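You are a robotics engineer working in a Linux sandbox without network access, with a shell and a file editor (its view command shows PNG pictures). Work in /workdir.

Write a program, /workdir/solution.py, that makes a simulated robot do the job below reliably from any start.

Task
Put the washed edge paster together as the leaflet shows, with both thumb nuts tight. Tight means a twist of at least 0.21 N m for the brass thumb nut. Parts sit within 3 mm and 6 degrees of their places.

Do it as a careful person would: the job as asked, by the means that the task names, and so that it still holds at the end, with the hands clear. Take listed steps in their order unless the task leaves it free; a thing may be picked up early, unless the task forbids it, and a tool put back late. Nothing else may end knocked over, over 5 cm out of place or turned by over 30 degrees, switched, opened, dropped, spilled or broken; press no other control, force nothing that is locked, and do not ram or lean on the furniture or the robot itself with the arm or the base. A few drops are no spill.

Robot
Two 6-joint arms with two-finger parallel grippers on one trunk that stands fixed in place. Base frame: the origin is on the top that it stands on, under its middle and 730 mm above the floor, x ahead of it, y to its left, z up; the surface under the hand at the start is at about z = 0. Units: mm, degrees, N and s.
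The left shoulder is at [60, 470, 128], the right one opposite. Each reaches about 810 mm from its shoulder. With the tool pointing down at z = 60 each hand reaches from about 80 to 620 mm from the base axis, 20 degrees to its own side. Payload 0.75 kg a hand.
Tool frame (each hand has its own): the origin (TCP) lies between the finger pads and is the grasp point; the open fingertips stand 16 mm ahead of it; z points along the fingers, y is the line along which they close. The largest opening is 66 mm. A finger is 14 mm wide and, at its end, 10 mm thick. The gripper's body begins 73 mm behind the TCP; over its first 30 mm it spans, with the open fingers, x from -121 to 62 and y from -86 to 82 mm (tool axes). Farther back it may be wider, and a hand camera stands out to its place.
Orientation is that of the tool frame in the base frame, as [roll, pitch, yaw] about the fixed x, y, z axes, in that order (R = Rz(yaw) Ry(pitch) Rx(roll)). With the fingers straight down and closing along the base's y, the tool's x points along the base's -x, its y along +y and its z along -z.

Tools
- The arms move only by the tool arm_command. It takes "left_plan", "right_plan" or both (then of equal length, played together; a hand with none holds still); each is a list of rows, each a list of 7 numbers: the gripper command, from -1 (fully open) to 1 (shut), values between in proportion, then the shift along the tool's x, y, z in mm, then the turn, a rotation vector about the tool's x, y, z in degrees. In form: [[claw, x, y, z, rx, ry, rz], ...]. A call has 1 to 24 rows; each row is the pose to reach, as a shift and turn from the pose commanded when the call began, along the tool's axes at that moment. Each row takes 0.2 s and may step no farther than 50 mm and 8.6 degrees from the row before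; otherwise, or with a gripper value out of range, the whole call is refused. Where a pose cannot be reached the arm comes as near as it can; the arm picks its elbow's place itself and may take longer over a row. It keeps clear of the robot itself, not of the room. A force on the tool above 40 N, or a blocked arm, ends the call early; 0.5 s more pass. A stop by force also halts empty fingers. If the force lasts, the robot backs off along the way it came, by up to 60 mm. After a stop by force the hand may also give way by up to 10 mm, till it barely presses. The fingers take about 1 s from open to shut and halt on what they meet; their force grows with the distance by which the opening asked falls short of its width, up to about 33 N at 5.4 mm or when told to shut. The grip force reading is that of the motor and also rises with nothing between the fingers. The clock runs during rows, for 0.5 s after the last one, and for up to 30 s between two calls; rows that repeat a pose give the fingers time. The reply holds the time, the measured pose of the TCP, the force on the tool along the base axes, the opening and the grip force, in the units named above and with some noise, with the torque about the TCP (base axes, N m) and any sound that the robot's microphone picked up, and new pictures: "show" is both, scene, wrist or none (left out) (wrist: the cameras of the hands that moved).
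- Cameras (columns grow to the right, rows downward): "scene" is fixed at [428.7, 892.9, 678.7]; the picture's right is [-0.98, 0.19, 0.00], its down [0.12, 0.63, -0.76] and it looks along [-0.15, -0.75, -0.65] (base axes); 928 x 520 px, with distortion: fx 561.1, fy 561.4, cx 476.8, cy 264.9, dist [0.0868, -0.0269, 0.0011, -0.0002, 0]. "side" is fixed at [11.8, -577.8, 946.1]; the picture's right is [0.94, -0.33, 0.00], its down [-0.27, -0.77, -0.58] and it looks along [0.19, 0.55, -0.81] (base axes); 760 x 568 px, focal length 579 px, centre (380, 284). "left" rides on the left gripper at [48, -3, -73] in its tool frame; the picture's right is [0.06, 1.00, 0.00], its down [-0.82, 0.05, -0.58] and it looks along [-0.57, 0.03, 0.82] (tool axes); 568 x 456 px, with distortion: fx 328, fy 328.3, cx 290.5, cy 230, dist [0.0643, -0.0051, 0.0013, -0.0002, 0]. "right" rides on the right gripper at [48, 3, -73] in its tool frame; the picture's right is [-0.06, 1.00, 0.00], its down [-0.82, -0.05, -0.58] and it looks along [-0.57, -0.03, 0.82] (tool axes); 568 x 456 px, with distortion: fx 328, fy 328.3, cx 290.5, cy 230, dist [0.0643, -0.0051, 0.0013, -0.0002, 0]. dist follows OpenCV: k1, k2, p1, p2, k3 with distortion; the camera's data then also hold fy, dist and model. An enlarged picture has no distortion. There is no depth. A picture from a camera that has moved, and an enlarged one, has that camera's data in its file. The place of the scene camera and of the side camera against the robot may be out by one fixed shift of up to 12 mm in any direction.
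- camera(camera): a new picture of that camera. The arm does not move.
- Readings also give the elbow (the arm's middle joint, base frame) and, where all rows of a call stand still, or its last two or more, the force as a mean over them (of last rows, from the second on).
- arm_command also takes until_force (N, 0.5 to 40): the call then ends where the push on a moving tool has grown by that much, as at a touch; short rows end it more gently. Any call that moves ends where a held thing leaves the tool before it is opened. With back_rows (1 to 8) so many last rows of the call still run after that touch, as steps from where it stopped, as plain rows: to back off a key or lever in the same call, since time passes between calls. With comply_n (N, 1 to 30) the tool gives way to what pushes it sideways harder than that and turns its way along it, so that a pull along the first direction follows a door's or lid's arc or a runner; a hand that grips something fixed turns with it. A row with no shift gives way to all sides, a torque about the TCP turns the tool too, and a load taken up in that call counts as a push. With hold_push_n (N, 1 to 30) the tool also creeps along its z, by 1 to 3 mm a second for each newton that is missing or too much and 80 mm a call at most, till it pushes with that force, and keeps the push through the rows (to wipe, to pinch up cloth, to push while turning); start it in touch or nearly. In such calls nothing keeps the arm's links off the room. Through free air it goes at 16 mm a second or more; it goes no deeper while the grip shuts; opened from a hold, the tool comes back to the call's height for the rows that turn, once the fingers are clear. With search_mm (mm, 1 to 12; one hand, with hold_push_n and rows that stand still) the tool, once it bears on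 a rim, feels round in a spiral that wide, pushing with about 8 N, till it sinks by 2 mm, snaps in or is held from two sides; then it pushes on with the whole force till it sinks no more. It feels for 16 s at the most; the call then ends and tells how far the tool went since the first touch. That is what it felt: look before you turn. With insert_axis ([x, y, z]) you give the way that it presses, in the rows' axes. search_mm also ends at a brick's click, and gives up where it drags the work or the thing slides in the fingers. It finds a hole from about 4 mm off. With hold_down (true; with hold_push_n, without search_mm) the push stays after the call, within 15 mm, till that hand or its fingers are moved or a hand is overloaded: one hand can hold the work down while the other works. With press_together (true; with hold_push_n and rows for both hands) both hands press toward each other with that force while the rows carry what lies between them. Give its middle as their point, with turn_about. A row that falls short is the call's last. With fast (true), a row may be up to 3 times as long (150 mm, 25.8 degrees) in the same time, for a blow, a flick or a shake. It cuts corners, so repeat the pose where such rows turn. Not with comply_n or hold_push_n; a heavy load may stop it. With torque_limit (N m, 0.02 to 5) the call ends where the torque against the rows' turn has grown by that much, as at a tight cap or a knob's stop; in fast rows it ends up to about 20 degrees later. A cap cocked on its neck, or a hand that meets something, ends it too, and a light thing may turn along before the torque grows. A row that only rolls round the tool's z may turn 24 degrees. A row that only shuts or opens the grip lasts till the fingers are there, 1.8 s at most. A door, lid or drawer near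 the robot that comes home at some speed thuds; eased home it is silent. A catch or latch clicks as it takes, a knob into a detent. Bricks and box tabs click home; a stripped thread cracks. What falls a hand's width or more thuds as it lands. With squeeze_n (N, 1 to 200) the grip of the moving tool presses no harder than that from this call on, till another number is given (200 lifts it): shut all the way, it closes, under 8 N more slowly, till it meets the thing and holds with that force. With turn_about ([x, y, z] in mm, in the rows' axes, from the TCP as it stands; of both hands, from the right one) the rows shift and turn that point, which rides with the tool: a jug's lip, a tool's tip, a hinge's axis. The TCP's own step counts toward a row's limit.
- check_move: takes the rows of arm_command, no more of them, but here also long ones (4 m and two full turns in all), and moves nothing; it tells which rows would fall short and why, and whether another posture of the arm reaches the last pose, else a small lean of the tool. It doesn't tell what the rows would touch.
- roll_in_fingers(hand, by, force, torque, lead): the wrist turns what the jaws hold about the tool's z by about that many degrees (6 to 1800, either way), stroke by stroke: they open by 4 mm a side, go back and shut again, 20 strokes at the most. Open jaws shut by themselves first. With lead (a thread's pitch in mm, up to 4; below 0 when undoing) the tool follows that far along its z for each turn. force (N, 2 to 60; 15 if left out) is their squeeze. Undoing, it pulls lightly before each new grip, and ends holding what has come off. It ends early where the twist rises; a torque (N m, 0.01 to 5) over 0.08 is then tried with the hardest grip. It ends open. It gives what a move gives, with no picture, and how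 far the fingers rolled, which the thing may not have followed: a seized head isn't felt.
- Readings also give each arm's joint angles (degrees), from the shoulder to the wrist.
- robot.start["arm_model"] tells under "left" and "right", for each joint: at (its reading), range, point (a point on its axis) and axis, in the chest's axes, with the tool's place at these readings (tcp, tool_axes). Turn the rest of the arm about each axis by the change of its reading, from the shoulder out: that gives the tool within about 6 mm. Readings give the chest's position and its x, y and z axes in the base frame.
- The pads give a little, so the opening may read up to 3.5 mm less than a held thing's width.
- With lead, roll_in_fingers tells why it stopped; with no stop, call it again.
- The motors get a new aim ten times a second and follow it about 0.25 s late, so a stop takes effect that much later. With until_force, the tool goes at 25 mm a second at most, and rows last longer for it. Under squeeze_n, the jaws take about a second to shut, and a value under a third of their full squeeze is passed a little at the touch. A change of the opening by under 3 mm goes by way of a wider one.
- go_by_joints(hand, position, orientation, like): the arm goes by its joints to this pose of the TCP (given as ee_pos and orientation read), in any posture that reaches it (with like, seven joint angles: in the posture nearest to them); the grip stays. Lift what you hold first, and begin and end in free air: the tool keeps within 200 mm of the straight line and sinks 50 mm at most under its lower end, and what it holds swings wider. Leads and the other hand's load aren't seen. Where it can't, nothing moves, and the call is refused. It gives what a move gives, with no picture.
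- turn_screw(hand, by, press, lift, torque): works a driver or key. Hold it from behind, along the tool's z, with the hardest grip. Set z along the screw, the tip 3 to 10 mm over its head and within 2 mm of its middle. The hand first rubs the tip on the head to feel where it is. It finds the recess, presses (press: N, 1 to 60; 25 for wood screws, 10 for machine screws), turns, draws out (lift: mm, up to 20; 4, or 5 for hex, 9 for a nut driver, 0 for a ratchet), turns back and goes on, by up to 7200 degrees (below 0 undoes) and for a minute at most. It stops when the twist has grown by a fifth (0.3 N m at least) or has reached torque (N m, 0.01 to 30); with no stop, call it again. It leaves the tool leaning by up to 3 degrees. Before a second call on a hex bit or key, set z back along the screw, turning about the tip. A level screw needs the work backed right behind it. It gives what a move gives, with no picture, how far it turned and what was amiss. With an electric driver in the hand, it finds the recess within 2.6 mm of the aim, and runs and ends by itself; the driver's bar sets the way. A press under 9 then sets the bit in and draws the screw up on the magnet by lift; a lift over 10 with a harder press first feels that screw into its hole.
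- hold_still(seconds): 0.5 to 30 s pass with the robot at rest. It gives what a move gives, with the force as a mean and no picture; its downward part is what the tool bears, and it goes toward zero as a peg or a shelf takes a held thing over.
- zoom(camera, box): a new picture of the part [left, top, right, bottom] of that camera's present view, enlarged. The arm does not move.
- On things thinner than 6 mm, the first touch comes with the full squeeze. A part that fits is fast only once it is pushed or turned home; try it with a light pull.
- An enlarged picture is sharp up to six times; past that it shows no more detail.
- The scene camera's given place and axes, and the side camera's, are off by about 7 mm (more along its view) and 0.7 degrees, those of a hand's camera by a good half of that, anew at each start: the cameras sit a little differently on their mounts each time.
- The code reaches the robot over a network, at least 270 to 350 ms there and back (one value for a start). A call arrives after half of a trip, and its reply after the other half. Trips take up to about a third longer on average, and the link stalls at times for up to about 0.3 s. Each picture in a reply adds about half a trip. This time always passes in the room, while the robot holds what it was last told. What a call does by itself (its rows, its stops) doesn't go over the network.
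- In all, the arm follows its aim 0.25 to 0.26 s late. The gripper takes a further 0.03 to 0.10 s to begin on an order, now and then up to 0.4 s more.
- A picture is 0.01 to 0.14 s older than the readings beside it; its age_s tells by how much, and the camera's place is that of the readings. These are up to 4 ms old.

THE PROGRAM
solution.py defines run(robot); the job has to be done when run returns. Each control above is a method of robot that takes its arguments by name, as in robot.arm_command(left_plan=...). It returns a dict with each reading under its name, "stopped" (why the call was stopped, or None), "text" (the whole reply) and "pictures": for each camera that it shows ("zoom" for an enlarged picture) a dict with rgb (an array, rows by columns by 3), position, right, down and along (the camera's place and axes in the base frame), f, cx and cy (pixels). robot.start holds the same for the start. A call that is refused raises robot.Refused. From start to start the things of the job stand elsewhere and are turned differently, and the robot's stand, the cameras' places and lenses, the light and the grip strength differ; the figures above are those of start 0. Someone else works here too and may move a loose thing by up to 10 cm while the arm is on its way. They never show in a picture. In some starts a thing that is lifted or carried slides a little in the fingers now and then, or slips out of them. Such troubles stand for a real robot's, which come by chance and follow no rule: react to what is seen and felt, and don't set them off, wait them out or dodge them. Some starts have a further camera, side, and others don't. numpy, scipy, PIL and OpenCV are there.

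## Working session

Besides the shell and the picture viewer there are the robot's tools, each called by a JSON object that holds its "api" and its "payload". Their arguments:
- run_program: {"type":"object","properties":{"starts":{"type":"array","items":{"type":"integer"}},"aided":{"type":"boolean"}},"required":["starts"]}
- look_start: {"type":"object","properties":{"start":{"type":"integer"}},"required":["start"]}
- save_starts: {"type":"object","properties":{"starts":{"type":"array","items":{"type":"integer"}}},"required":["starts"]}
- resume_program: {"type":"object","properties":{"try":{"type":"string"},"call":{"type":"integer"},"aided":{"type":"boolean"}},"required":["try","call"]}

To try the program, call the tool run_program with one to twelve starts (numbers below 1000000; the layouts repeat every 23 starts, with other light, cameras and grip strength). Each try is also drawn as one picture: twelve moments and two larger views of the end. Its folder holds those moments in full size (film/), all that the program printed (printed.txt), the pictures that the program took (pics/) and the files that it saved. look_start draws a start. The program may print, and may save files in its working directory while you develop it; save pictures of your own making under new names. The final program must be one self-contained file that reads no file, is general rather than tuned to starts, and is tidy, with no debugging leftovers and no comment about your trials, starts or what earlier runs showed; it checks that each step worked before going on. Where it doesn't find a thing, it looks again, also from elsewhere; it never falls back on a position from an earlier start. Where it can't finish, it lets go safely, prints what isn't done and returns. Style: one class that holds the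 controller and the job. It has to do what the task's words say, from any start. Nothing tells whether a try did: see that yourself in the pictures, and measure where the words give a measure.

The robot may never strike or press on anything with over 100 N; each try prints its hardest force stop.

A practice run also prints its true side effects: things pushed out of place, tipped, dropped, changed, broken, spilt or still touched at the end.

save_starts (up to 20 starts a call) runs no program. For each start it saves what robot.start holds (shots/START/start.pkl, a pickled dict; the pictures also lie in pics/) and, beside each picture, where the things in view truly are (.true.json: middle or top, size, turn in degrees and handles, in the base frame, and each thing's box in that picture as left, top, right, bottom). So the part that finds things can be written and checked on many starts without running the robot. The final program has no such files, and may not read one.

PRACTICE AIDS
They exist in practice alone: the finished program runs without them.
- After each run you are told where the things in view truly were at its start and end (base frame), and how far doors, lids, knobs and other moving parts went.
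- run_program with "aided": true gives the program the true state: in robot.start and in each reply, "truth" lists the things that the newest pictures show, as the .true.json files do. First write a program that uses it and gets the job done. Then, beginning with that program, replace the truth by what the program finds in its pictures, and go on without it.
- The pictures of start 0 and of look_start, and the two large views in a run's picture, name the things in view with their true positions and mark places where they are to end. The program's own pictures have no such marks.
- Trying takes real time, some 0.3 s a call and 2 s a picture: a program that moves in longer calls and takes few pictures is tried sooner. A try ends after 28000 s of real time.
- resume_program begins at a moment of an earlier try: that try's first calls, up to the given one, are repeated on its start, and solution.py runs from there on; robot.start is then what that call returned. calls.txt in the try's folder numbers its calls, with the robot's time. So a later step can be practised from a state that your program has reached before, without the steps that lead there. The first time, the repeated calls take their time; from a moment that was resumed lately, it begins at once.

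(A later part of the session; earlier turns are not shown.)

```bash
cd /workdir && cat src/e_plan.py | head -c 29000
```

```text
# ---------------------------------------------------------------- planning

WIDE_OPEN, NUT_OPENING = 66, 42
CRUISE_HEIGHT, PUSH = 140.0, 60.0


def raised(pose, height):
    return shift(z=height) @ pose


def lowest_point(shape, pose):
    return (shape.corners @ pose[2, :3]).min() + pose[2, 3]


def highest_point(shape, pose):
    return (shape.corners @ pose[2, :3]).max() + pose[2, 3]


def gap_to(obstacles, shape, pose, far=30.0):
    return min([gap_between(shape, pose, *obstacle, far) for obstacle in obstacles], default=far)


def own_gap(arm, joints, shape, pose):
    """The gap between a shape that this arm carries and its own upper arm."""
    return gap_between(shape, pose, UPPER_ARM, link_poses(arm.shoulder, joints + arm.zeros)[1])


def ways_to_hold(kind, pose):
    """The grasps that come from above and keep off the table: their indices, their twins' and the tool's poses."""
    tools = pose @ kind.twins[:, None] @ kind.grasps
    tilts = np.degrees(np.arccos(np.clip(-tools[..., 2, 2], -1, 1)))
    twins, grasps = np.nonzero((tilts < 67) & (np.abs(tools[..., 2, 1]) < 0.45))
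    tools = tools[twins, grasps]
    floor = np.array([lowest_point(hand_shape(approach_opening(kind, grasp)), tool)
                      for grasp, tool in zip(grasps, tools)])
    costs = (tilts[twins, grasps] / 30) ** 2 + (tools[:, 2, 1] / 0.2) ** 2 + np.exp(-floor / 1.0) + (
        0.5 * kind.costs[grasps])
    keep = floor > 0.3
    return Record(grasps=grasps[keep], twins=twins[keep], tools=tools[keep], costs=costs[keep],
                  tilts=tilts[twins, grasps][keep])


def approach_opening(kind, grasp):
    return int(np.clip(kind.widths[grasp] + 14, 26, WIDE_OPEN))


def release_opening(kind, grasp):
    return int(max(kind.widths[grasp] + 5, 18))


def reach_costs(arm, tools, stroke):
    """The strain of holding the tool there and of lifting it straight up by stroke."""
    return (strain(arm, joints_for(arm, tools)) + strain(arm, joints_for(arm, shift(z=stroke) @ tools))) / 2


def room_cost(arm, tool, opening, obstacles, least):
    """A cost for coming down on this tool pose near the obstacles; infinite where the gap falls under least."""
    hand, gap = hand_shape(opening), 30.0
    for height in (0, 12, 30, 60, 100):
        joints = lean_into_reach(arm, raised(tool, height))
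        if joints is None:
            return np.inf
        pose = tool_at(arm, joints)
        gap = min(gap, gap_to(obstacles, hand, pose, 15.0), own_gap(arm, joints, hand, pose) - 15)
        if gap < least:
            return np.inf
    return 1.5 * np.exp(-(gap - least) / 3)


def toward_body(arm, tool, opening):
    """The level way to the robot's own body if the hand comes down close to that here, else None."""
    for shape, pose, near in ((PEDESTAL, arm.shoulder, 38), (MAST, np.eye(4), 20)):
        if any(gap_between(hand_shape(opening), raised(tool, height), shape, pose, near) < near for height in (0, 40, 80)):
            return unit((pose - tool)[:3, 3] * (1, 1, 0))
    return None


def clear_of_body(arm, tool, opening):
    return toward_body(arm, tool, opening) is None


def make_stop(arm, kind, pose, obstacles, permits=clear_of_body, shunned=(), stroke=10.0, seat=False):
    """A place where an arm may take or leave a part, with the cost of each way to hold it there.

    permits tells whether the robot allows a pose of the tool; shunned are poses of the tool that brought trouble."""
    ways = ways_to_hold(kind, pose)
    bounds = ways.costs + reach_costs(arm, ways.tools, stroke) + seat * (ways.tilts / 30) ** 4
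    for tool in shunned:
        apart = inv(tool) @ ways.tools
        bounds += 2.5 * (np.linalg.norm(apart[:, :3, 3], axis=1) < 15) * (np.trace(apart, axis1=1, axis2=2) > 3.75)
    return Record(arm=arm, kind=kind, pose=pose, obstacles=obstacles, permits=permits, seat=seat, ways=ways,
                  bounds=bounds, known={})


def best_way(stop, grasp):
    """The least cost of this grasp at the stop, and the pose of the part (one of its twins) that goes with it."""
    if grasp not in stop.known:
        kind, best = stop.kind, (np.inf, None)
        opening = (release_opening if stop.seat else approach_opening)(kind, grasp)
        rows = np.flatnonzero(stop.ways.grasps == grasp)
        if gap_between(hand_shape(release_opening(kind, grasp)), kind.grasps[grasp], kind.shape, np.eye(4)) > 0.8:
            for row in rows[np.argsort(stop.bounds[rows])]:
                if stop.bounds[row] >= best[0]:
                    break
                cost = stop.bounds[row] + room_cost(stop.arm, stop.ways.tools[row], opening, stop.obstacles,
                                                    0.7 if stop.seat else 2.0)
                if cost < best[0] and stop.permits(stop.arm, stop.ways.tools[row], opening):
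                    best = cost, stop.pose @ kind.twins[stop.ways.twins[row]]
        stop.known[grasp] = best
    return stop.known[grasp]


def least_bounds(stop):
    bounds = np.full(len(stop.kind.grasps), np.inf)
    np.minimum.at(bounds, stop.ways.grasps, stop.bounds)
    return bounds


def best_move(source, target):
    """The best grasp to take a part from one stop to another with the same arm, or None."""
    bounds, best = least_bounds(source) + least_bounds(target), None
    for grasp in np.argsort(bounds):
        if bounds[grasp] >= (best.cost if best else np.inf):
            break
        take_cost, take = best_way(source, grasp)
        leave_cost, leave = best_way(target, grasp) if take is not None else (np.inf, None)
        if take_cost + leave_cost < (best.cost if best else np.inf):
            best = Record(arm=source.arm, grasp=grasp, take=take, leave=leave, cost=take_cost + leave_cost,
                          source=source, target=target)
    return best


def grasp_costs(stop):
    return np.array([best_way(stop, grasp)[0] if np.isfinite(bound) else np.inf
                     for grasp, bound in enumerate(least_bounds(stop))])


def least_cost(stop, most):
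    bounds = least_bounds(stop)
    for grasp in np.argsort(bounds):
        if bounds[grasp] < most:
            most = min(most, best_way(stop, grasp)[0])
    return most


def free_spots(kind, obstacles):
    """Places on the table between the arms where the part may be put down."""
    spots = np.array([(x, y, 0.0) for x in range(70, 520, 30) for y in range(-330, 331, 30)])
    room = np.full(len(spots), 60.0)
    for shape, pose in obstacles:
        for height in (3, 20):
            room = np.minimum(room, -depth_inside(shape, carry(inv(pose), spots + height * Z)))
    return spots[room > min(np.sort(kind.shape.high - kind.shape.low)[1] / 2 + 15, 50)]


def righting_rests(kind, pose):
    """The ways to lie on the table, one move from this pose, that are the fewest further moves from upright."""
    holds = [set(ways_to_hold(kind, rest).grasps) for rest in kind.rests]
    here, level = set(ways_to_hold(kind, pose).grasps), [0]
    for _ in kind.rests:
        near = [kind.rests[k] for k in level if len(holds[k] & here) > 1]
        if near:
            return near
        level = [k for k, hold in enumerate(holds) if any(len(hold & holds[j]) > 1 for j in level)]
    return []


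def relay_moves(sources, targets, obstacles, rests):
    """The first move of the best way by a stop on the table, for a change of hand or of the side that is up.

    Without targets, the best move to any stop with one of these rests."""
    kind = sources[0].kind
    first, last = ([grasp_costs(stop) for stop in stops] for stops in (sources, targets))
    spots, options = free_spots(kind, obstacles), []
    places = np.array([shift(*spot) @ turn(Z, yaw) for spot in spots for yaw in range(0, 360, 20)])
    for rest in rests:
        rest = shift(*-carry(rest, kind.centre) * (1, 1, 0)) @ rest
        ways = ways_to_hold(kind, rest)
        totals = np.full((2, len(places)), np.inf)
        for total, stops, costs in zip(totals, (sources, targets), (first, last)):
            for stop, cost in zip(stops, costs):
                there = cost[ways.grasps] + ways.costs
                rows = [row for row in np.argsort(there)[:40] if np.isfinite(there[row])]
                if rows:
                    reach = reach_costs(stop.arm, places[:, None] @ ways.tools[rows], 10.0)
                    np.minimum(total, (there[rows] + reach).min(axis=1), out=total)
        bounds = (totals.sum(axis=0) if targets else totals[0]) + carry(rest, kind.centre)[2] / 40
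        options += [(bounds[i], places[i] @ rest) for i in np.argsort(bounds)[:600] if np.isfinite(bounds[i])]
    best, tried = None, 0
    for bound, pose in sorted(options, key=lambda option: option[0]):
        if best and (bound >= best.cost or tried > 12):
            break
        gap = gap_to(obstacles, kind.shape, pose)
        if gap < 14:
            continue
        tried += 1
        stops = [make_stop(source.arm, kind, pose, obstacles) for source in sources]
        there = cheapest(best_move(source, stop) for source, stop in zip(sources, stops))
        onward = there
        if there and targets:
            onward = cheapest(best_move(stop, target) for stop, target in zip(stops, targets))
        if onward:
            there.cost += onward.cost + 2 * np.exp(-(gap - 14) / 6)
            best = cheapest([best, there])
    return best


def cheapest(moves):
    return min((move for move in moves if move), key=lambda move: move.cost, default=None)


def laid_down(kind, pose):
    """The way to lie on the table that is turned least from this pose, with the centre over the origin."""
    rests = (np.array(kind.rests)[:, None] @ kind.twins).reshape(-1, 4, 4)
    rest = rests[np.argmax(rests[:, 2, :3] @ pose[2, :3])]
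    rest = turn(Z, yaw_of(pose @ inv(rest))) @ rest
    return shift(*-carry(rest, kind.centre) * (1, 1, 0)) @ rest


def resting_place(arm, obstacles):
    """A free place, near the hand, where the load can be put down as it is held."""
    kind, in_hand = arm.load.kind, arm.load.in_hand
    held, opening = tool_at(arm, arm.reading) @ in_hand, release_opening(kind, arm.load.grasp)
    rests = [laid_down(kind, pose) for pose in (held, arm.load.origin)]
    poses = np.array([shift(*spot) @ turn(Z, yaw) @ rest
                      for spot in free_spots(kind, obstacles) for yaw in range(0, 360, 30) for rest in rests])
    tools = poses @ inv(in_hand)
    costs = reach_costs(arm, tools, 30.0) + np.linalg.norm(poses[:, :2, 3] - held[:2, 3], axis=1) / 200 + 2 * tools[:, 2, 2]
    for least in (30, 14):
        for k in np.argsort(costs)[:np.isfinite(costs).sum()]:
            if (gap_to(obstacles, kind.shape, poses[k]) >= least and clear_of_body(arm, tools[k], opening)
                    and np.isfinite(room_cost(arm, tools[k], opening, obstacles, least / 5))):
                return poses[k]
    raise RuntimeError(f"there is no place to put the {kind.name} down")


def push_prospect(arms, kind, pose, way, obstacles):
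    """A cost for pushing a part this way, on and on, until a hand can take it well."""
    cost, least = np.inf, min(gap_to(obstacles, kind.shape, pose), 5) - 1
    for length in np.arange(1, 13) * PUSH / 3:
        there = shift(*way * length) @ pose
        if gap_to(obstacles, kind.shape, there) < least:
            break
        if length % PUSH == 0:
            grasp = min(least_cost(make_stop(arm, kind, there, obstacles), 12.0) for arm in arms)
            cost = min(cost, grasp + length / PUSH + np.linalg.norm(there[:2, 3] - (250, 0)) / 200)
    return cost


def plan_push(arms, kind, pose, obstacles, permits):
    """The best way to push a part with shut fingers toward a hand's reach: an arm, its tool's start, the shift."""
    hand, centre, foot, options = hand_shape(0), carry(pose, kind.centre), max(lowest_point(kind.shape, pose), 0), []
    attitudes = [turn(Z, bearing) @ turn(Y, slant) @ turn(Z, roll) @ DOWN for slant in (0, 25, 45)
                 for bearing in range(0, 360 if slant else 1, 30) for roll in range(0, 360, 30)]
    attitudes = np.array([raised(tool, foot + 2.5 - lowest_point(hand, tool)) for tool in attitudes])
    attitudes[:, :2, 3] = -FINGERTIP * attitudes[:, :2, 2]
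    outline = carry(pose, kind.shape.wire) - centre
    for way in circle(1.0, 16) @ np.eye(2, 3):
        if kind.round_about is X and abs(way @ pose[:3, 0]) < 0.9:
            continue
        behind = (outline[np.abs(outline @ np.cross(Z, way)) < 14] @ way).min() - 16
        starts, stroke = shift(*(centre + behind * way) * (1, 1, 0)) @ attitudes, way * (PUSH + 8)
        prospect = push_prospect(arms, kind, pose, way, obstacles)
        for arm in arms:
            costs = prospect + reach_costs(arm, starts, 10.0) + reach_costs(arm, shift(*stroke) @ starts, 10.0)
            options += [Record(arm=arm, start=start, stroke=stroke, cost=cost + 3 * start[2, 2])
                        for start, cost in zip(starts, costs) if np.isfinite(cost)]
    for push in sorted(options, key=lambda option: option.cost):
        tools = [shift(*push.stroke * share) @ push.start for share in (0, 0.5, 1)]
        if (np.isfinite(room_cost(push.arm, push.start, 0, obstacles + [(kind.shape, pose)], 3.0))
                and all(np.isfinite(room_cost(push.arm, tool, 0, obstacles, 3.0)) for tool in tools[1:])
                and all(permits(push.arm, tool, 0) for tool in tools)):
            return push
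    return None


def between(start, end, step=6.0):
    count = int(np.abs(end - start).max() / step) + 1
    return [start + (end - start) * (k + 1) / count for k in range(count)]


def paced(arm, path, pace):
    """The path cut into rows of at most pace mm and 7.5 degrees. It starts, ends and nears the table gently."""
    tools = np.array([tool_pose(arm.drawn_shoulder, joints) for joints in path])
    steps = np.array([to_step(inv(a) @ b) for a, b in zip(tools, tools[1:])])
    pace = np.where((tools[1:, 2, 3] < 170) & (np.diff(tools[:, 2, 3]) < -3), min(pace, 14.0), pace)
    lengths = np.maximum(np.linalg.norm(steps[:, :3], axis=1) / pace, np.linalg.norm(steps[:, 3:], axis=1) / 7.5)
    lengths[0] = max(lengths[0], 0.5)
    along = np.r_[0, np.cumsum(lengths + 1e-6)]
    speeds = np.ones(int(along[-1]) + (3 if along[-1] > 3 else 1))
    if along[-1] > 3:
        speeds[[0, 1, -2, -1]] = 0.3, 0.7, 0.7, 0.3
    marks = np.cumsum(speeds) * along[-1] / speeds.sum()
    return np.transpose([np.interp(marks, along, column) for column in path.T])


def carried_shapes(arm, joints):
    tool = tool_at(arm, joints)
    shapes = [(hand_shape(round(arm.opening)), tool)]
    return shapes + [(arm.load.kind.shape, tool @ arm.load.in_hand)] if arm.load else shapes


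def underside(arm, joints):
    return min(lowest_point(*carried) for carried in carried_shapes(arm, joints))


def climb(arm, joints, height):
    """A path straight up from these joints until the hand and its load are all above this height."""
    path, tool = [joints], tool_at(arm, joints)
    for rise in np.arange(10.0, 400.0, 10.0):
        if underside(arm, path[-1]) >= height:
            break
        higher = lean_into_reach(arm, raised(tool, rise))
        if higher is None:
            break
        path.append(higher)
    return path


def path_gap(arm, path, obstacles):
    return min(min(gap_to(obstacles, *carried), own_gap(arm, joints, *carried), underside(arm, joints) - 90)
               for joints in path for carried in carried_shapes(arm, joints))


def find_route(arm, goal, obstacles):
    """A path of joint angles to the goal: up, across above everything on the table, and down."""
    routes = []
    for height, tuck in ((0, 0), (CRUISE_HEIGHT, 0), (180, 0), (180, 0.4), (230, 0.8)):
        up, down = climb(arm, arm.reading, height), climb(arm, goal, height)[::-1]
        corners = [up[-1]] + [end + tuck * (TUCKED - end) * (0, 1, 1, 1, 1, 0) for end in (up[-1], down[0])] + [down[0]]
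        across = [joints for start, end in zip(corners, corners[1:]) if np.any(start != end)
                  for joints in between(start, end)]
        gap = path_gap(arm, [up[-1]] + across, obstacles)
        routes.append((gap, up[1:] + across + down[1:]))
        if gap >= (16 if height else 28):
            return routes[-1][1]
    gap, route = max(routes, key=lambda option: option[0])
    if gap < 4:
        raise RuntimeError(f"the {arm.hand} hand finds no free way")
    return route


TUCKED = np.array([0.0, -20.0, 100.0, 0.0, 90.0, 0.0])


def looking_postures(arm, targets, distances, slants):
    """All postures on a grid that put a target in the free, upper middle of the hand's picture, and their tools."""
    tools = np.array([turn(Z, bearing) @ turn(Y, slant) @ shift(z=distance) @ DOWN @ turn(Z, roll) @ turn(X, -14)
                      for distance, slant in itertools.product(distances, slants)
                      for bearing in range(0, 360 if slant else 1, 30) for roll in range(0, 360, 30)]) @ inv(arm.mount)
    tools = np.concatenate([shift(*target) @ tools for target in targets])
    joints = joints_for(arm, tools)
    keep = (strain(arm, joints) < 0.9) & (joints[:, 2] > 38) & (tools[:, 2, 2] < -0.5) & (tools[:, 2, 3] > 175)
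    return joints[keep], tools[keep]


def first_free(arm, postures, obstacles):
    """The first of these postures in which the open hand is well clear of everything, or None."""
    hand, obstacles = hand_shape(WIDE_OPEN), obstacles + [(BACK_OF_TABLE, np.eye(4))]
    for joints in postures:
        tool = tool_at(arm, joints)
        if gap_to(obstacles, hand, tool) > 25 and own_gap(arm, joints, hand, tool) > 25:
            return joints
    return None


def sight(arm, cameras, places):
    """How well, from 0 to 1, the hand's camera shows each place from each of these poses."""
    fingers = cv2.dilate(outline_mask(arm.lens, finger_shape(WIDE_OPEN), inv(arm.mount)), np.ones((31, 31)))
    seen = np.float32((places - cameras[:, None, :3, 3]) @ cameras[:, :3, :3])
    pixels = project(arm.lens, seen)
    return (in_picture(arm.lens, pixels, 15) & (sample(fingers, pixels) == 0)) * np.minimum(
        460 / np.linalg.norm(seen, axis=2), 1) ** 4


def next_view(arm, places, wanted, distance, obstacles):
    """The posture that shows most of what is still wanted at the places, or None if little is to be gained."""
    rng = np.random.default_rng(0)
    places, wanted = places[wanted > 0.2], wanted[wanted > 0.2]
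    if not len(places):
        return None
    postures, tools = looking_postures(arm, rng.permutation(places)[:25], (distance,), (0, 22))
    if not len(postures):
        return None
    gain = np.minimum(sight(arm, tools @ arm.mount, places), wanted).sum(axis=1)
    merit = gain / (1 + strain(arm, postures) / 2 + np.abs(postures - arm.reading).max(axis=1) / 400)
    return first_free(arm, [postures[k] for k in np.argsort(-merit)[:200] if gain[k] > 4], obstacles)


TABLE = np.array([(x, y, 15.0) for x in range(0, 601, 30) for y in range(-630, 631, 30)])
```

```bash
cd /workdir && cat src/c_models.py; cat e5.py; cat mc.py
```

```text
# ---------------------------------------------------------------- the edge paster and what stands around it

def frame_shape():
    """Origin under the middle of the base plate; x to the right and y to the rear, seen from the label."""
    parts = [block((-105, 105), (-80, 80), (0, 14), "green", 3.0)]

    def wall(xs, ys, top, rounding=0.4):
        parts.append(block(xs, ys, (13.99, top), "green", rounding))

    for side in (-1, 1):
        def across(*values):
            return [side * value for value in values]

        wall(across(71.85, 84.15), (19.9, 41.7), 93, 1.0)
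        wall(across(71.85, 84.15), (-25.7, -3.9), 93, 1.0)
        wall(across(71.85, 84.15), (-25.7, 41.7), 34, 1.0)
        parts.append(peg(78 * side, 31, [(92.99, 4), (117.8, 4), (119, 3)], "steel"))
        parts.append(peg(78 * side, -15, [(92.99, 3), (99.8, 3), (101.8, 2)], "steel"))
        wall(across(46.6, 50.6), (-10, 26), 22)
        wall((-30, 30), np.add(8, across(28.1, 32)), 22)
        wall(across(40.6, 45.6), (42.2, 67.6), 26)
        for xs, ys in (((40.5, 44.5), (-73.4, -22.7)), ((53.6, 57.6), (-73.4, -22.7)),
                       ((40.5, 57.6), (-73.4, -69.6)), ((40.5, 57.6), (-26.6, -22.7))):
            wall(across(*xs), ys, 26)
    wall((-45.6, 45.6), (62.6, 67.6), 26)
    wall((-30, 30), (39.9, 43.4), 22)
    return make_shape(parts, spacing=1.5)


def bearing_shape(colour, floor, height):
    parts = [block((-13, 13), (-11.1, 11.1), (0, floor), colour)]
    for side in (-1, 1):
        cheek = [(5.5, floor - 0.01), (11.1, floor - 0.01), (11.1, height), (7.2, height), (5.5, height - 1.7)]
        parts.append(solid([(x, side * y, z) for x in (-13, 13) for y, z in cheek], colour))
        flange = [(8.3, 0), (13, 0), (13, height), (6.8, height), (6.8, 3)]
        parts += [solid([(end * x, side * y, z) for y in (11.09, 16) for x, z in flange], colour) for end in (-1, 1)]
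    return make_shape(parts, spacing=0.5)


def roller_shape(radius, knob):
    parts = [drum([(-94, 5), (101 if knob else 94, 5)], "steel", 16),
             drum([(-64, 6.5), (-62, 8), (62, 8), (64, 6.5)], "steel"),
             drum([(-38, radius - 0.7), (-37.3, radius), (37.3, radius), (38, radius - 0.7)], "steel", 36)]
    if knob:
        parts.append(drum([(100, 24.6), (101.3, 25.9), (112.7, 25.9), (114, 24.6)], "red", 36))
    return make_shape(parts)


def rounded_outline(half_x, half_y, radius, z):
    corner = circle(radius, 16)
    return np.array([(sx * (half_x - radius) + corner[k % 16, 0], sy * (half_y - radius) + corner[k % 16, 1], z)
                     for first, (sx, sy) in enumerate(((1, 1), (-1, 1), (-1, -1), (1, -1)))
                     for k in range(4 * first, 4 * first + 5)])


def trough_shape():
    return make_shape([solid(np.vstack([rounded_outline(46, 27.5, 2.5, z) for z in (0, 26)]), "white", 0.6)])


def keeper_shape():
    holes = [(np.c_[circle(4.6, 24) + (0, y), np.full(24, z)], "steel") for y in (-23, 23) for z in (0, 12)]
    return make_shape([block((-11, 11), (-36, 36), (0, 12), "steel", 0.3)], holes, 0.7)


def nut_shape():
    parts = [peg(0, 0, [(5.5, 13.75), (17, 13.75)], "gold", 24), peg(0, 0, [(0, 8.5), (5.51, 8.5)], "gold", 24)]
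    return make_shape(parts, [(np.c_[circle(4.25, 24), np.full(24, z)], "gold") for z in (0, 17)], 0.5)


def wiper_shape():
    return make_shape([block((-40, 40), (0, 10), (0, 75), "red", 1.2), block((-40, 40), (0, 18), (0, 14), "red", 1.2),
                       block((-37, 37), (-17.5, 0.01), (35, 39), "red", 0.5)])


def feed_table_shape():
    legs = [block((45 * side, 53 * side), (-27, 15), (0, 56), "gold", 0.5) for side in (-1, 1)]
    return make_shape([block((-53, 53), (-27, 27), (50, 56), "gold", 0.5),
                       block((-4, 4), (-27, 11), (50, 78), "gold", 0.5)] + legs)


def cradle_shape():
    parts = [block((-75, 75), (-62, 62), (0, 8.5), "wood", 0.3)]
    for xs in ((-57.5, -47.5), (47.5, 57.5)):
        parts.append(block(xs, (-59, 59), (8.49, 26), "wood"))
        parts += [block(xs, ys, (25.99, 36), "wood") for ys in ((-59, -46), (-27, -12), (12, 27), (46, 59))]
    return make_shape(parts, spacing=1.5)


def leaflet_shape():
    board = [(x, y, z) for x in (-210, 210) for y, z in ((-96.5, 3), (-93, 0), (46.5, 262), (43, 265))]
    stand = [(x, y, z) for x in (-204, 204) for y, z in ((-90, 0), (46, 255), (96, 0))]
    return make_shape([solid(board, "paper"), solid(stand)], spacing=3.0, coarse=15.0)


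def open_tips_shape():
    """The outline of the wide open fingertips, exact as the hand's own camera sees it."""
    corners = ((8.5, 32.95, 16), (-1.4, 32.45, 16), (-1.4, 32.95, 16), (18.1, 52, -30), (-16.3, 36.3, -30))
    shape = make_shape([solid([(x, side * y, z) for x, y, z in corners], "black") for side in (-1, 1)], spacing=0.5)
    shape.edge = Record(**{name: rows[shape.edge.point[:, 2] > -29] for name, rows in vars(shape.edge).items()})
    return shape


def finger_solids(opening, sections):
    """A solid for each finger; sections lists (z, the span in x, the span in y from the pad outward)."""
    return [solid([(x, side * (opening / 2 + y), z) for z, xs, ys in sections for x in xs for y in ys])
            for side in (-1, 1)]


@functools.lru_cache(maxsize=None)
def finger_shape(opening):
    """Both fingers as the hand's camera sees them, opened by a whole number of millimetres."""
    front = ((FINGERTIP, (-1.5, 8.5), (0, 1.2)), (-30, (-18, 18.1), (3.4, 19)), (-44, (-25, 21), (4.5, 23)))
    root = ((-44, (-25, 25.5), (5.5, 26.5)), (-59, (-27, 27), (6.5, 26.5)), (-74, (-22, 22), (7, 26.5)))
    return make_shape(finger_solids(opening, front) + finger_solids(opening, root))


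@functools.lru_cache(maxsize=None)
def hand_shape(opening):
    rail = [(a * x, b * y, z) for x, y in ((22, 80), (31, 15)) for a in (-1, 1) for b in (-1, 1) for z in (-74, -108)]
    housing = ((-121, -102), (-100, -89), (-28, -103), (-28, -125), (-118, -138))
    camera = ((52, -68), (30, -76), (30, -86), (53, -92), (64, -81))
    finger = ((FINGERTIP, (-7, 8.5), (0, 10)), (-47, (-26, 27), (4.7, 26.5)), (-74, (-22, 22), (6.5, 26.5)))
    return make_shape(finger_solids(opening, finger) + [
        solid(rail), solid([(x, y, z) for x, z in housing for y in (-23, 23)]),
        solid([(x, y, z) for x, z in camera for y in (-10, 10)]), block((-34, 34), (-42, 42), (-235, -108))],
        coarse=6.0)


def grasps_round(point, axis, width, bite=6.0, cost=0.0, across=2.5):
    """Grasps that close along the axis on the point, from every side; the fingertips pass it by bite."""
    side = np.roll(axis, 1)
    level = np.eye(4)
    level[:3] = np.c_[np.cross(axis, side), axis, side, point]
    return [(level @ turn(Y, angle) @ turn(Z, flip) @ shift(-across, 0, bite - FINGERTIP), width, cost)
            for angle in range(0, 360, 10) for flip in (0, 180)]


def resting_poses(shape, centre, twins):
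    """The different ways in which a shape with this centre of mass can lie on the table, upright first."""
    planes, downs, rests = faces_and_edges(shape.corners)[0], [], []
    for plane in planes[np.argsort(planes[:, 2])]:
        down, height = plane[:3], plane[:3] @ centre + plane[3]
        stable = (planes[:, :3] @ (centre - height * down) + planes[:, 3]).max() < 1e-3
        if stable and height > -60 and all((twins[:, :3, :3] @ down @ other).max() < 0.985 for other in downs):
            axis = np.cross(down, -Z) if abs(down[2]) < 0.9999 else X
            downs.append(down)
            rests.append(shift(z=-plane[3]) @ turn(unit(axis), np.degrees(np.arccos(np.clip(-down[2], -1, 1)))))
    return rests


def make_kind(name, shape, colour, centre=(0, 0, 0), grasps=(), twins=(np.eye(4),), round_about=None, mark=None,
              yaws=None, sure=0.42):
    """twins are the turns that lay the part onto itself; round_about is the axis of a round part; mark is a
    point amid its colour; sure is the quality from which a fit is believed."""
    kind = Record(name=name, shape=shape, colour=colour, twins=np.array(twins), round_about=round_about, yaws=yaws,
                  sure=sure, centre=np.array(centre, float), mark=np.array(mark or centre, float), rests=[np.eye(4)],
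                  grasps=())
    if grasps:
        kind.grasps, kind.widths, kind.costs = (np.array(column) for column in zip(*grasps))
        kind.rests = resting_poses(shape, kind.centre, kind.twins)
    return kind


def make_thing(kind, pose, sought=False):
    """One thing on the table. seat is its place in the frame once it is there; done, that it was seen to sit right;
    sought, that its pose comes from a search for it alone."""
    return Record(kind=kind, pose=pose, seat=None, done=False, tight=False, resets=0, sought=sought)


FINGERTIP, PAD_MIDDLE = 16.0, 2.5
HALF_TURNS = [np.eye(4), turn(Z, 180)]
ROLLS = [turn(X, angle) for angle in range(0, 360, 10)]

FRAME = make_kind("frame", frame_shape(), "green", (0, 0, 14))
CRADLE = make_kind("cradle", cradle_shape(), "wood", (0, 0, 9), twins=HALF_TURNS)
LEAFLET = make_kind("leaflet", leaflet_shape(), "paper", (0, -82, 30), yaws=(-110, -70))
TROUGH = make_kind(
    "trough", trough_shape(), "white", (0, 0, 10),
    grasps_round((0, 0, 20), Y, 55) + grasps_round((15, 0, 11), Y, 55, 5, 2.0)
    + grasps_round((0, 25, 13), Z, 26, 7, 3.0), HALF_TURNS, sure=0.6)
BRASS_BEARING = make_kind(
    "brass bearing", bearing_shape("gold", 12.5, 24), "gold", (0, 0, 11),
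    grasps_round((0, 0, 9), X, 26, 5) + grasps_round((9, 0, 12), Y, 32, 5, 3.0), HALF_TURNS)
BLUE_BEARING = make_kind(
    "blue bearing", bearing_shape("blue", 22.5, 34), "blue", (0, 0, 15),
    grasps_round((0, 0, 19), X, 26, 5) + grasps_round((0, 10, 27), X, 26, 5, 1.0)
    + grasps_round((9, 0, 17), Y, 32, 5, 3.0), HALF_TURNS)
STEEL_ROLLER = make_kind(
    "steel roller", roller_shape(18, True), "red", (10, 0, 0),
    grasps_round((10, 0, 0), Y, 36, 7.5) + grasps_round((28, 0, 0), Y, 36, 7.5, 2.0)
    + grasps_round((-12, 0, 0), Y, 36, 7.5, 3.0) + grasps_round((51, 0, 0), Y, 16, 7, 5.0), ROLLS, X, (107, 0, 0))
RUBBER_ROLLER = make_kind(
    "rubber roller", roller_shape(15, False), "steel", (0, 0, 0),
    grasps_round((0, 0, 0), Y, 30, 8) + grasps_round((28, 0, 0), Y, 30, 8, 2.0) + grasps_round((51, 0, 0), Y, 16, 7, 5.0),
    [half @ roll for half in HALF_TURNS for roll in ROLLS], X, sure=0.53)
KEEPER = make_kind(
    "keeper plate", keeper_shape(), "steel", (0, 0, 6),
    grasps_round((0, 0, 6), X, 22, 3) + grasps_round((0, 22, 8), X, 22, 3, 3.0) + grasps_round((2, 10, 6), Z, 12, 4, 3.0),
    HALF_TURNS + [shift(z=12) @ turn(axis, 180) for axis in (X, Y)], sure=0.62)
NUT = make_kind(
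    "thumb nut", nut_shape(), "gold", (0, 0, 10),
    grasps_round((0, 0, 11), X, 27.5, 5, across=0.0) + grasps_round((0, 0, 7.5), X, 27.5, 3.5, 3.0, 0.0),
    [turn(Z, angle) for angle in range(0, 360, 15)], Z)
FEED_TABLE = make_kind(
    "feed table", feed_table_shape(), "gold", (0, -3, 43),
    grasps_round((0, -5, 66), X, 8, 7) + grasps_round((0, -18, 68), X, 8, 6, 2.0)
    + [grasp for side in (-1, 1) for grasp in grasps_round((49 * side, -12, 25), X, 8, 6, 3.0)
       + grasps_round((35 * side, 0, 53), Y, 54, 6, 3.0)])
WIPER = make_kind(
    "wiper", wiper_shape(), "red", (0, 5, 34),
    grasps_round((0, 5, 64), Y, 10, 8) + [
        grasp for side in (-1, 1) for grasp in grasps_round((22 * side, 5, 64), Y, 10, 8, 2.0)
        + grasps_round((18 * side, -10, 37), Z, 4, 4, 3.0) + grasps_round((18 * side, 15.5, 7), Z, 14, 3, 3.0)
        + grasps_round((18 * side, 17.5, 7), Z, 14, 2, 5.0)])

# The leaflet's steps: the part, its places in the frame, and the height of its origin where it first meets the frame.
STEPS = [(TROUGH, [(0, 8, 14)], 22),
         (BRASS_BEARING, [(-78, 8, 34), (78, 8, 34)], 93),
         (STEEL_ROLLER, [(0, 8, 51.5)], 64),
         (BLUE_BEARING, [(-78, 8, 58), (78, 8, 58)], 93),
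         (RUBBER_ROLLER, [(0, 8, 85.5)], 98),
         (KEEPER, [(-78, 8, 93), (78, 8, 93)], 119),
         (NUT, [(-78, 31, 112), (78, 31, 112)], 119),
         (FEED_TABLE, [(0, -42, 14)], 26),
         (WIPER, [(0, 44, 14)], 26)]
# Where a part does not go in, it is tried again at these offsets: across the fingers, and from finger to finger.
TRIALS = [[(0, 0), (1.2, 0), (-1.2, 0)], [(0, 0), (0.6, 0.9), (-0.6, -0.9)], [(2, 0), (-2, 0), (0, 0)],
          [(-0.6, 0.9), (0.6, -0.9), (0, 0)]]
# A nut drops to its place above, and is screwed down from there onto the keeper plate.
KEEPER_TOP, THREAD_PITCH, TIGHT = 105.0, 1.5, 0.21
# How many there are of each kind, in the order in which they are best told apart.
STOCK = [(LEAFLET, 1), (CRADLE, 1), (FEED_TABLE, 1), (WIPER, 1), (STEEL_ROLLER, 1), (BLUE_BEARING, 2), (NUT, 2),
         (BRASS_BEARING, 2), (TROUGH, 1), (RUBBER_ROLLER, 1), (KEEPER, 2)]

PEDESTAL = make_shape([peg(0, 0, [(-128, 112), (-112, 112)], sides=8), peg(0, 0, [(-112, 76), (-45, 76)], sides=12),
                       peg(0, 0, [(-45, 62), (35, 55)], sides=12), block((-215, -60), (-55, 55), (-128, -60))],
                      coarse=12.0)
UPPER_ARM = make_shape([block((-22, 22), (-22, 22), (30, 290)), block((-30, 85), (-48, 48), (270, 330))], coarse=12.0)
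MAST = make_shape([peg(0, 0, [(0, 49), (58, 49)], sides=12), peg(0, 0, [(58, 35), (95, 35)], sides=12),
                   solid([(x + a, b, z) for x, z in ((-10, 95), (-145, 600)) for a, b in circle(28, 8)])], coarse=12.0)
# Where leaflets may stand. The hands never look from there, and keep out of it until the job's own has been found.
BACK_OF_TABLE = make_shape(
    [solid([(x, y, z) for y in (-1000, 1000) for x, z in ((440, 0), (570, 275), (800, 275), (800, 0))])], coarse=25.0)
OPEN_TIPS = open_tips_shape()
def body(job):
    def truth(kind,near):
        T=[t for t in job.robot.last.get('truth',[]) if kind.name.split()[0] in t['name'] and np.linalg.norm(np.array(t['centre'][:2])-near)<90]
        return [(t['centre'],t['yaw'],t['tilt']) for t in T]
    for kind,k,slant,press in ((NUT,0,0,3),(KEEPER,0,0,3),(BRASS_BEARING,0,0,3),(BLUE_BEARING,0,0,3),(NUT,1,25,3),(KEEPER,1,25,3),(BRASS_BEARING,1,25,3),(BLUE_BEARING,1,25,2),(NUT,0,25,1.5),(KEEPER,0,25,6)):
        th=job.known(kind)[k];c=carry(th.pose,kind.centre);obs=job.obstacles(th);best=None
        for arm in job.arms:
            for w in circle(1.0,12)@np.eye(2,3):
                if min(gap_to(obs,kind.shape,shift(*w*l)@th.pose) for l in (20,40,60))<8: continue
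                for roll in (0,90,180,270):
                    T=shift(*c[:2])@turn(Z,np.degrees(np.arctan2(w[1],w[0])))@turn(Y,slant)@turn(Z,roll)@DOWN@shift(z=-FINGERTIP)
                    T=raised(T,highest_point(kind.shape,th.pose)+15)
                    for _ in range(6): T=raised(T,-gap_between(hand_shape(0),T,kind.shape,th.pose))
                    cost=float(reach_costs(arm,T[None],10)[0]+reach_costs(arm,(shift(*w*45)@T)[None],10)[0])+roll%180/90
                    if np.isfinite(cost) and (best is None or cost<best[0]) and all(np.isfinite(room_cost(arm,shift(*w*l)@T,0,obs,4)) and clear_of_body(arm,shift(*w*l)@T,0) for l in (0,45)): best=(cost,arm,w,T)
        if not best: print(kind.name,'none');continue
        _,arm,w,T=best
        try:
            job.take_turn(arm);job.rise(arm);job.set_jaws(arm,2);job.travel(arm,lean_into_reach(arm,raised(T,40)))
            job.look(arm);a=truth(kind,c[:2])
            job.come_down(arm,raised(T,2));job.glide(arm,raised(T,-press),4.0,True);F=[job.robot.last[arm.hand+'_wrist_force']]
            for s in (0.5,1): job.glide(arm,shift(*w*45*s)@raised(T,-press),5.0,True);F.append(job.robot.last[arm.hand+'_wrist_force']);F.append(round((tool_at(arm,arm.reading)-T)[2,3],1))
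            job.relax(arm);job.rise(arm);job.set_jaws(arm,66);job.look(arm);b=truth(kind,c[:2])
            print('The',kind.name,slant,press,'way',(w*45).round()[:2],a,'->',b,F)
            if b and a: th.pose=shift(*(np.array(b[0][0])-a[0][0])[:2])@th.pose
        except RuntimeError as e: print('Trouble',e);job.recover()
exec(open('/workdir/t13.py').read().split("if __name__")[0])
import io,contextlib
def permits(arm,tool,opening):
    h=hand_shape(opening)
    return all(gap_between(h,raised(tool,z),MAST,np.eye(4))>(13 if z<1 else 3) and gap_between(h,raised(tool,z),PEDESTAL,arm.shoulder)>22 for z in (0,40))
def scene(seed):
    rng=np.random.default_rng(seed);s=int(rng.integers(23))
    st=pickle.load(open(f'shots/{s}/start.pkl','rb'));job=EdgePasterJob(Record(start=st,Refused=KeyError));job.things=truth_things(s);job.permits=permits
    if not job.known(LEAFLET):job.things.append(make_thing(LEAFLET,shift(620,0,0)@turn(Z,-90)))
    if not job.known(FRAME): return None
    job.frame=job.known(FRAME)[0]
    order=[(k,seats,j,e) for k,seats,e in STEPS for j in range(len(seats))];n=int(rng.integers(len(order)))
    for k,seats,j,e in order[:n]:
        c=[t for t in job.known(k) if not t.seat]
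        if c: t=c[0];t.seat=seats[j];t.pose=job.frame.pose@shift(*seats[j])
    kind,seats,j,entry=order[n];c=[t for t in job.known(kind) if not t.seat]
    if not c: return None
    th=c[0];a=th.pose[:3,3]*(1,1,0);b=job.frame.pose[:3,3]
    w=rng.choice([0,0,rng.uniform(0,0.8)]);p=a+(b-a)*w
    rest=kind.rests[int(rng.integers(len(kind.rests)))] if rng.random()<0.5 else kind.rests[0]
    pose=shift(*p)@turn(Z,rng.uniform(0,360))@shift(*-carry(rest,kind.centre)*(1,1,0))@rest
    obs=job.obstacles(th)
    if gap_to(obs,kind.shape,pose)<0.5: return None
    way=turn(Z,rng.uniform(0,360))[:3,0];L=rng.exponential(70);hit=None
    for _ in range(int(min(L,220)/2)):
        q=shift(*2*way)@pose
        if gap_to(obs,kind.shape,q,5)<0.3:
            o=min(obs,key=lambda o:gap_between(kind.shape,q,*o));hit='mast' if o[0] is MAST else 'ped' if o[0] is PEDESTAL else [k.name for k in NAMES.values() if k.shape is o[0]][0];break
        pose=q
    th.pose=pose
    return Record(job=job,th=th,seats=seats[j:j+1],entry=entry,hit=hit,s=s,rest=[i for i,r in enumerate(kind.rests) if r is rest][0])
def solve(c):
    with contextlib.redirect_stdout(io.StringIO()):
        _,seat,m=c.job.plan_move([c.th],c.seats,c.entry)
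        if m: return 'move'
        p=plan_push(c.job.arms,c.th.kind,c.th.pose,c.job.obstacles(c.th),permits)
        return 'push' if p else 'DEAD'
if __name__=='__main__':
    seeds=eval(sys.argv[1]);only=len(sys.argv)>2
    for seed in seeds:
        c=scene(seed)
        if c is None: continue
        if only and not c.hit: print(seed,'free',flush=True);continue
        t0=time.time();r=solve(c);print(seed,r,c.th.kind.name.replace(' ','_'),'rest',c.rest,'hit',c.hit,'lay',c.s,c.th.pose[:2,3].round(),f'{time.time()-t0:.0f}s',flush=True)
```

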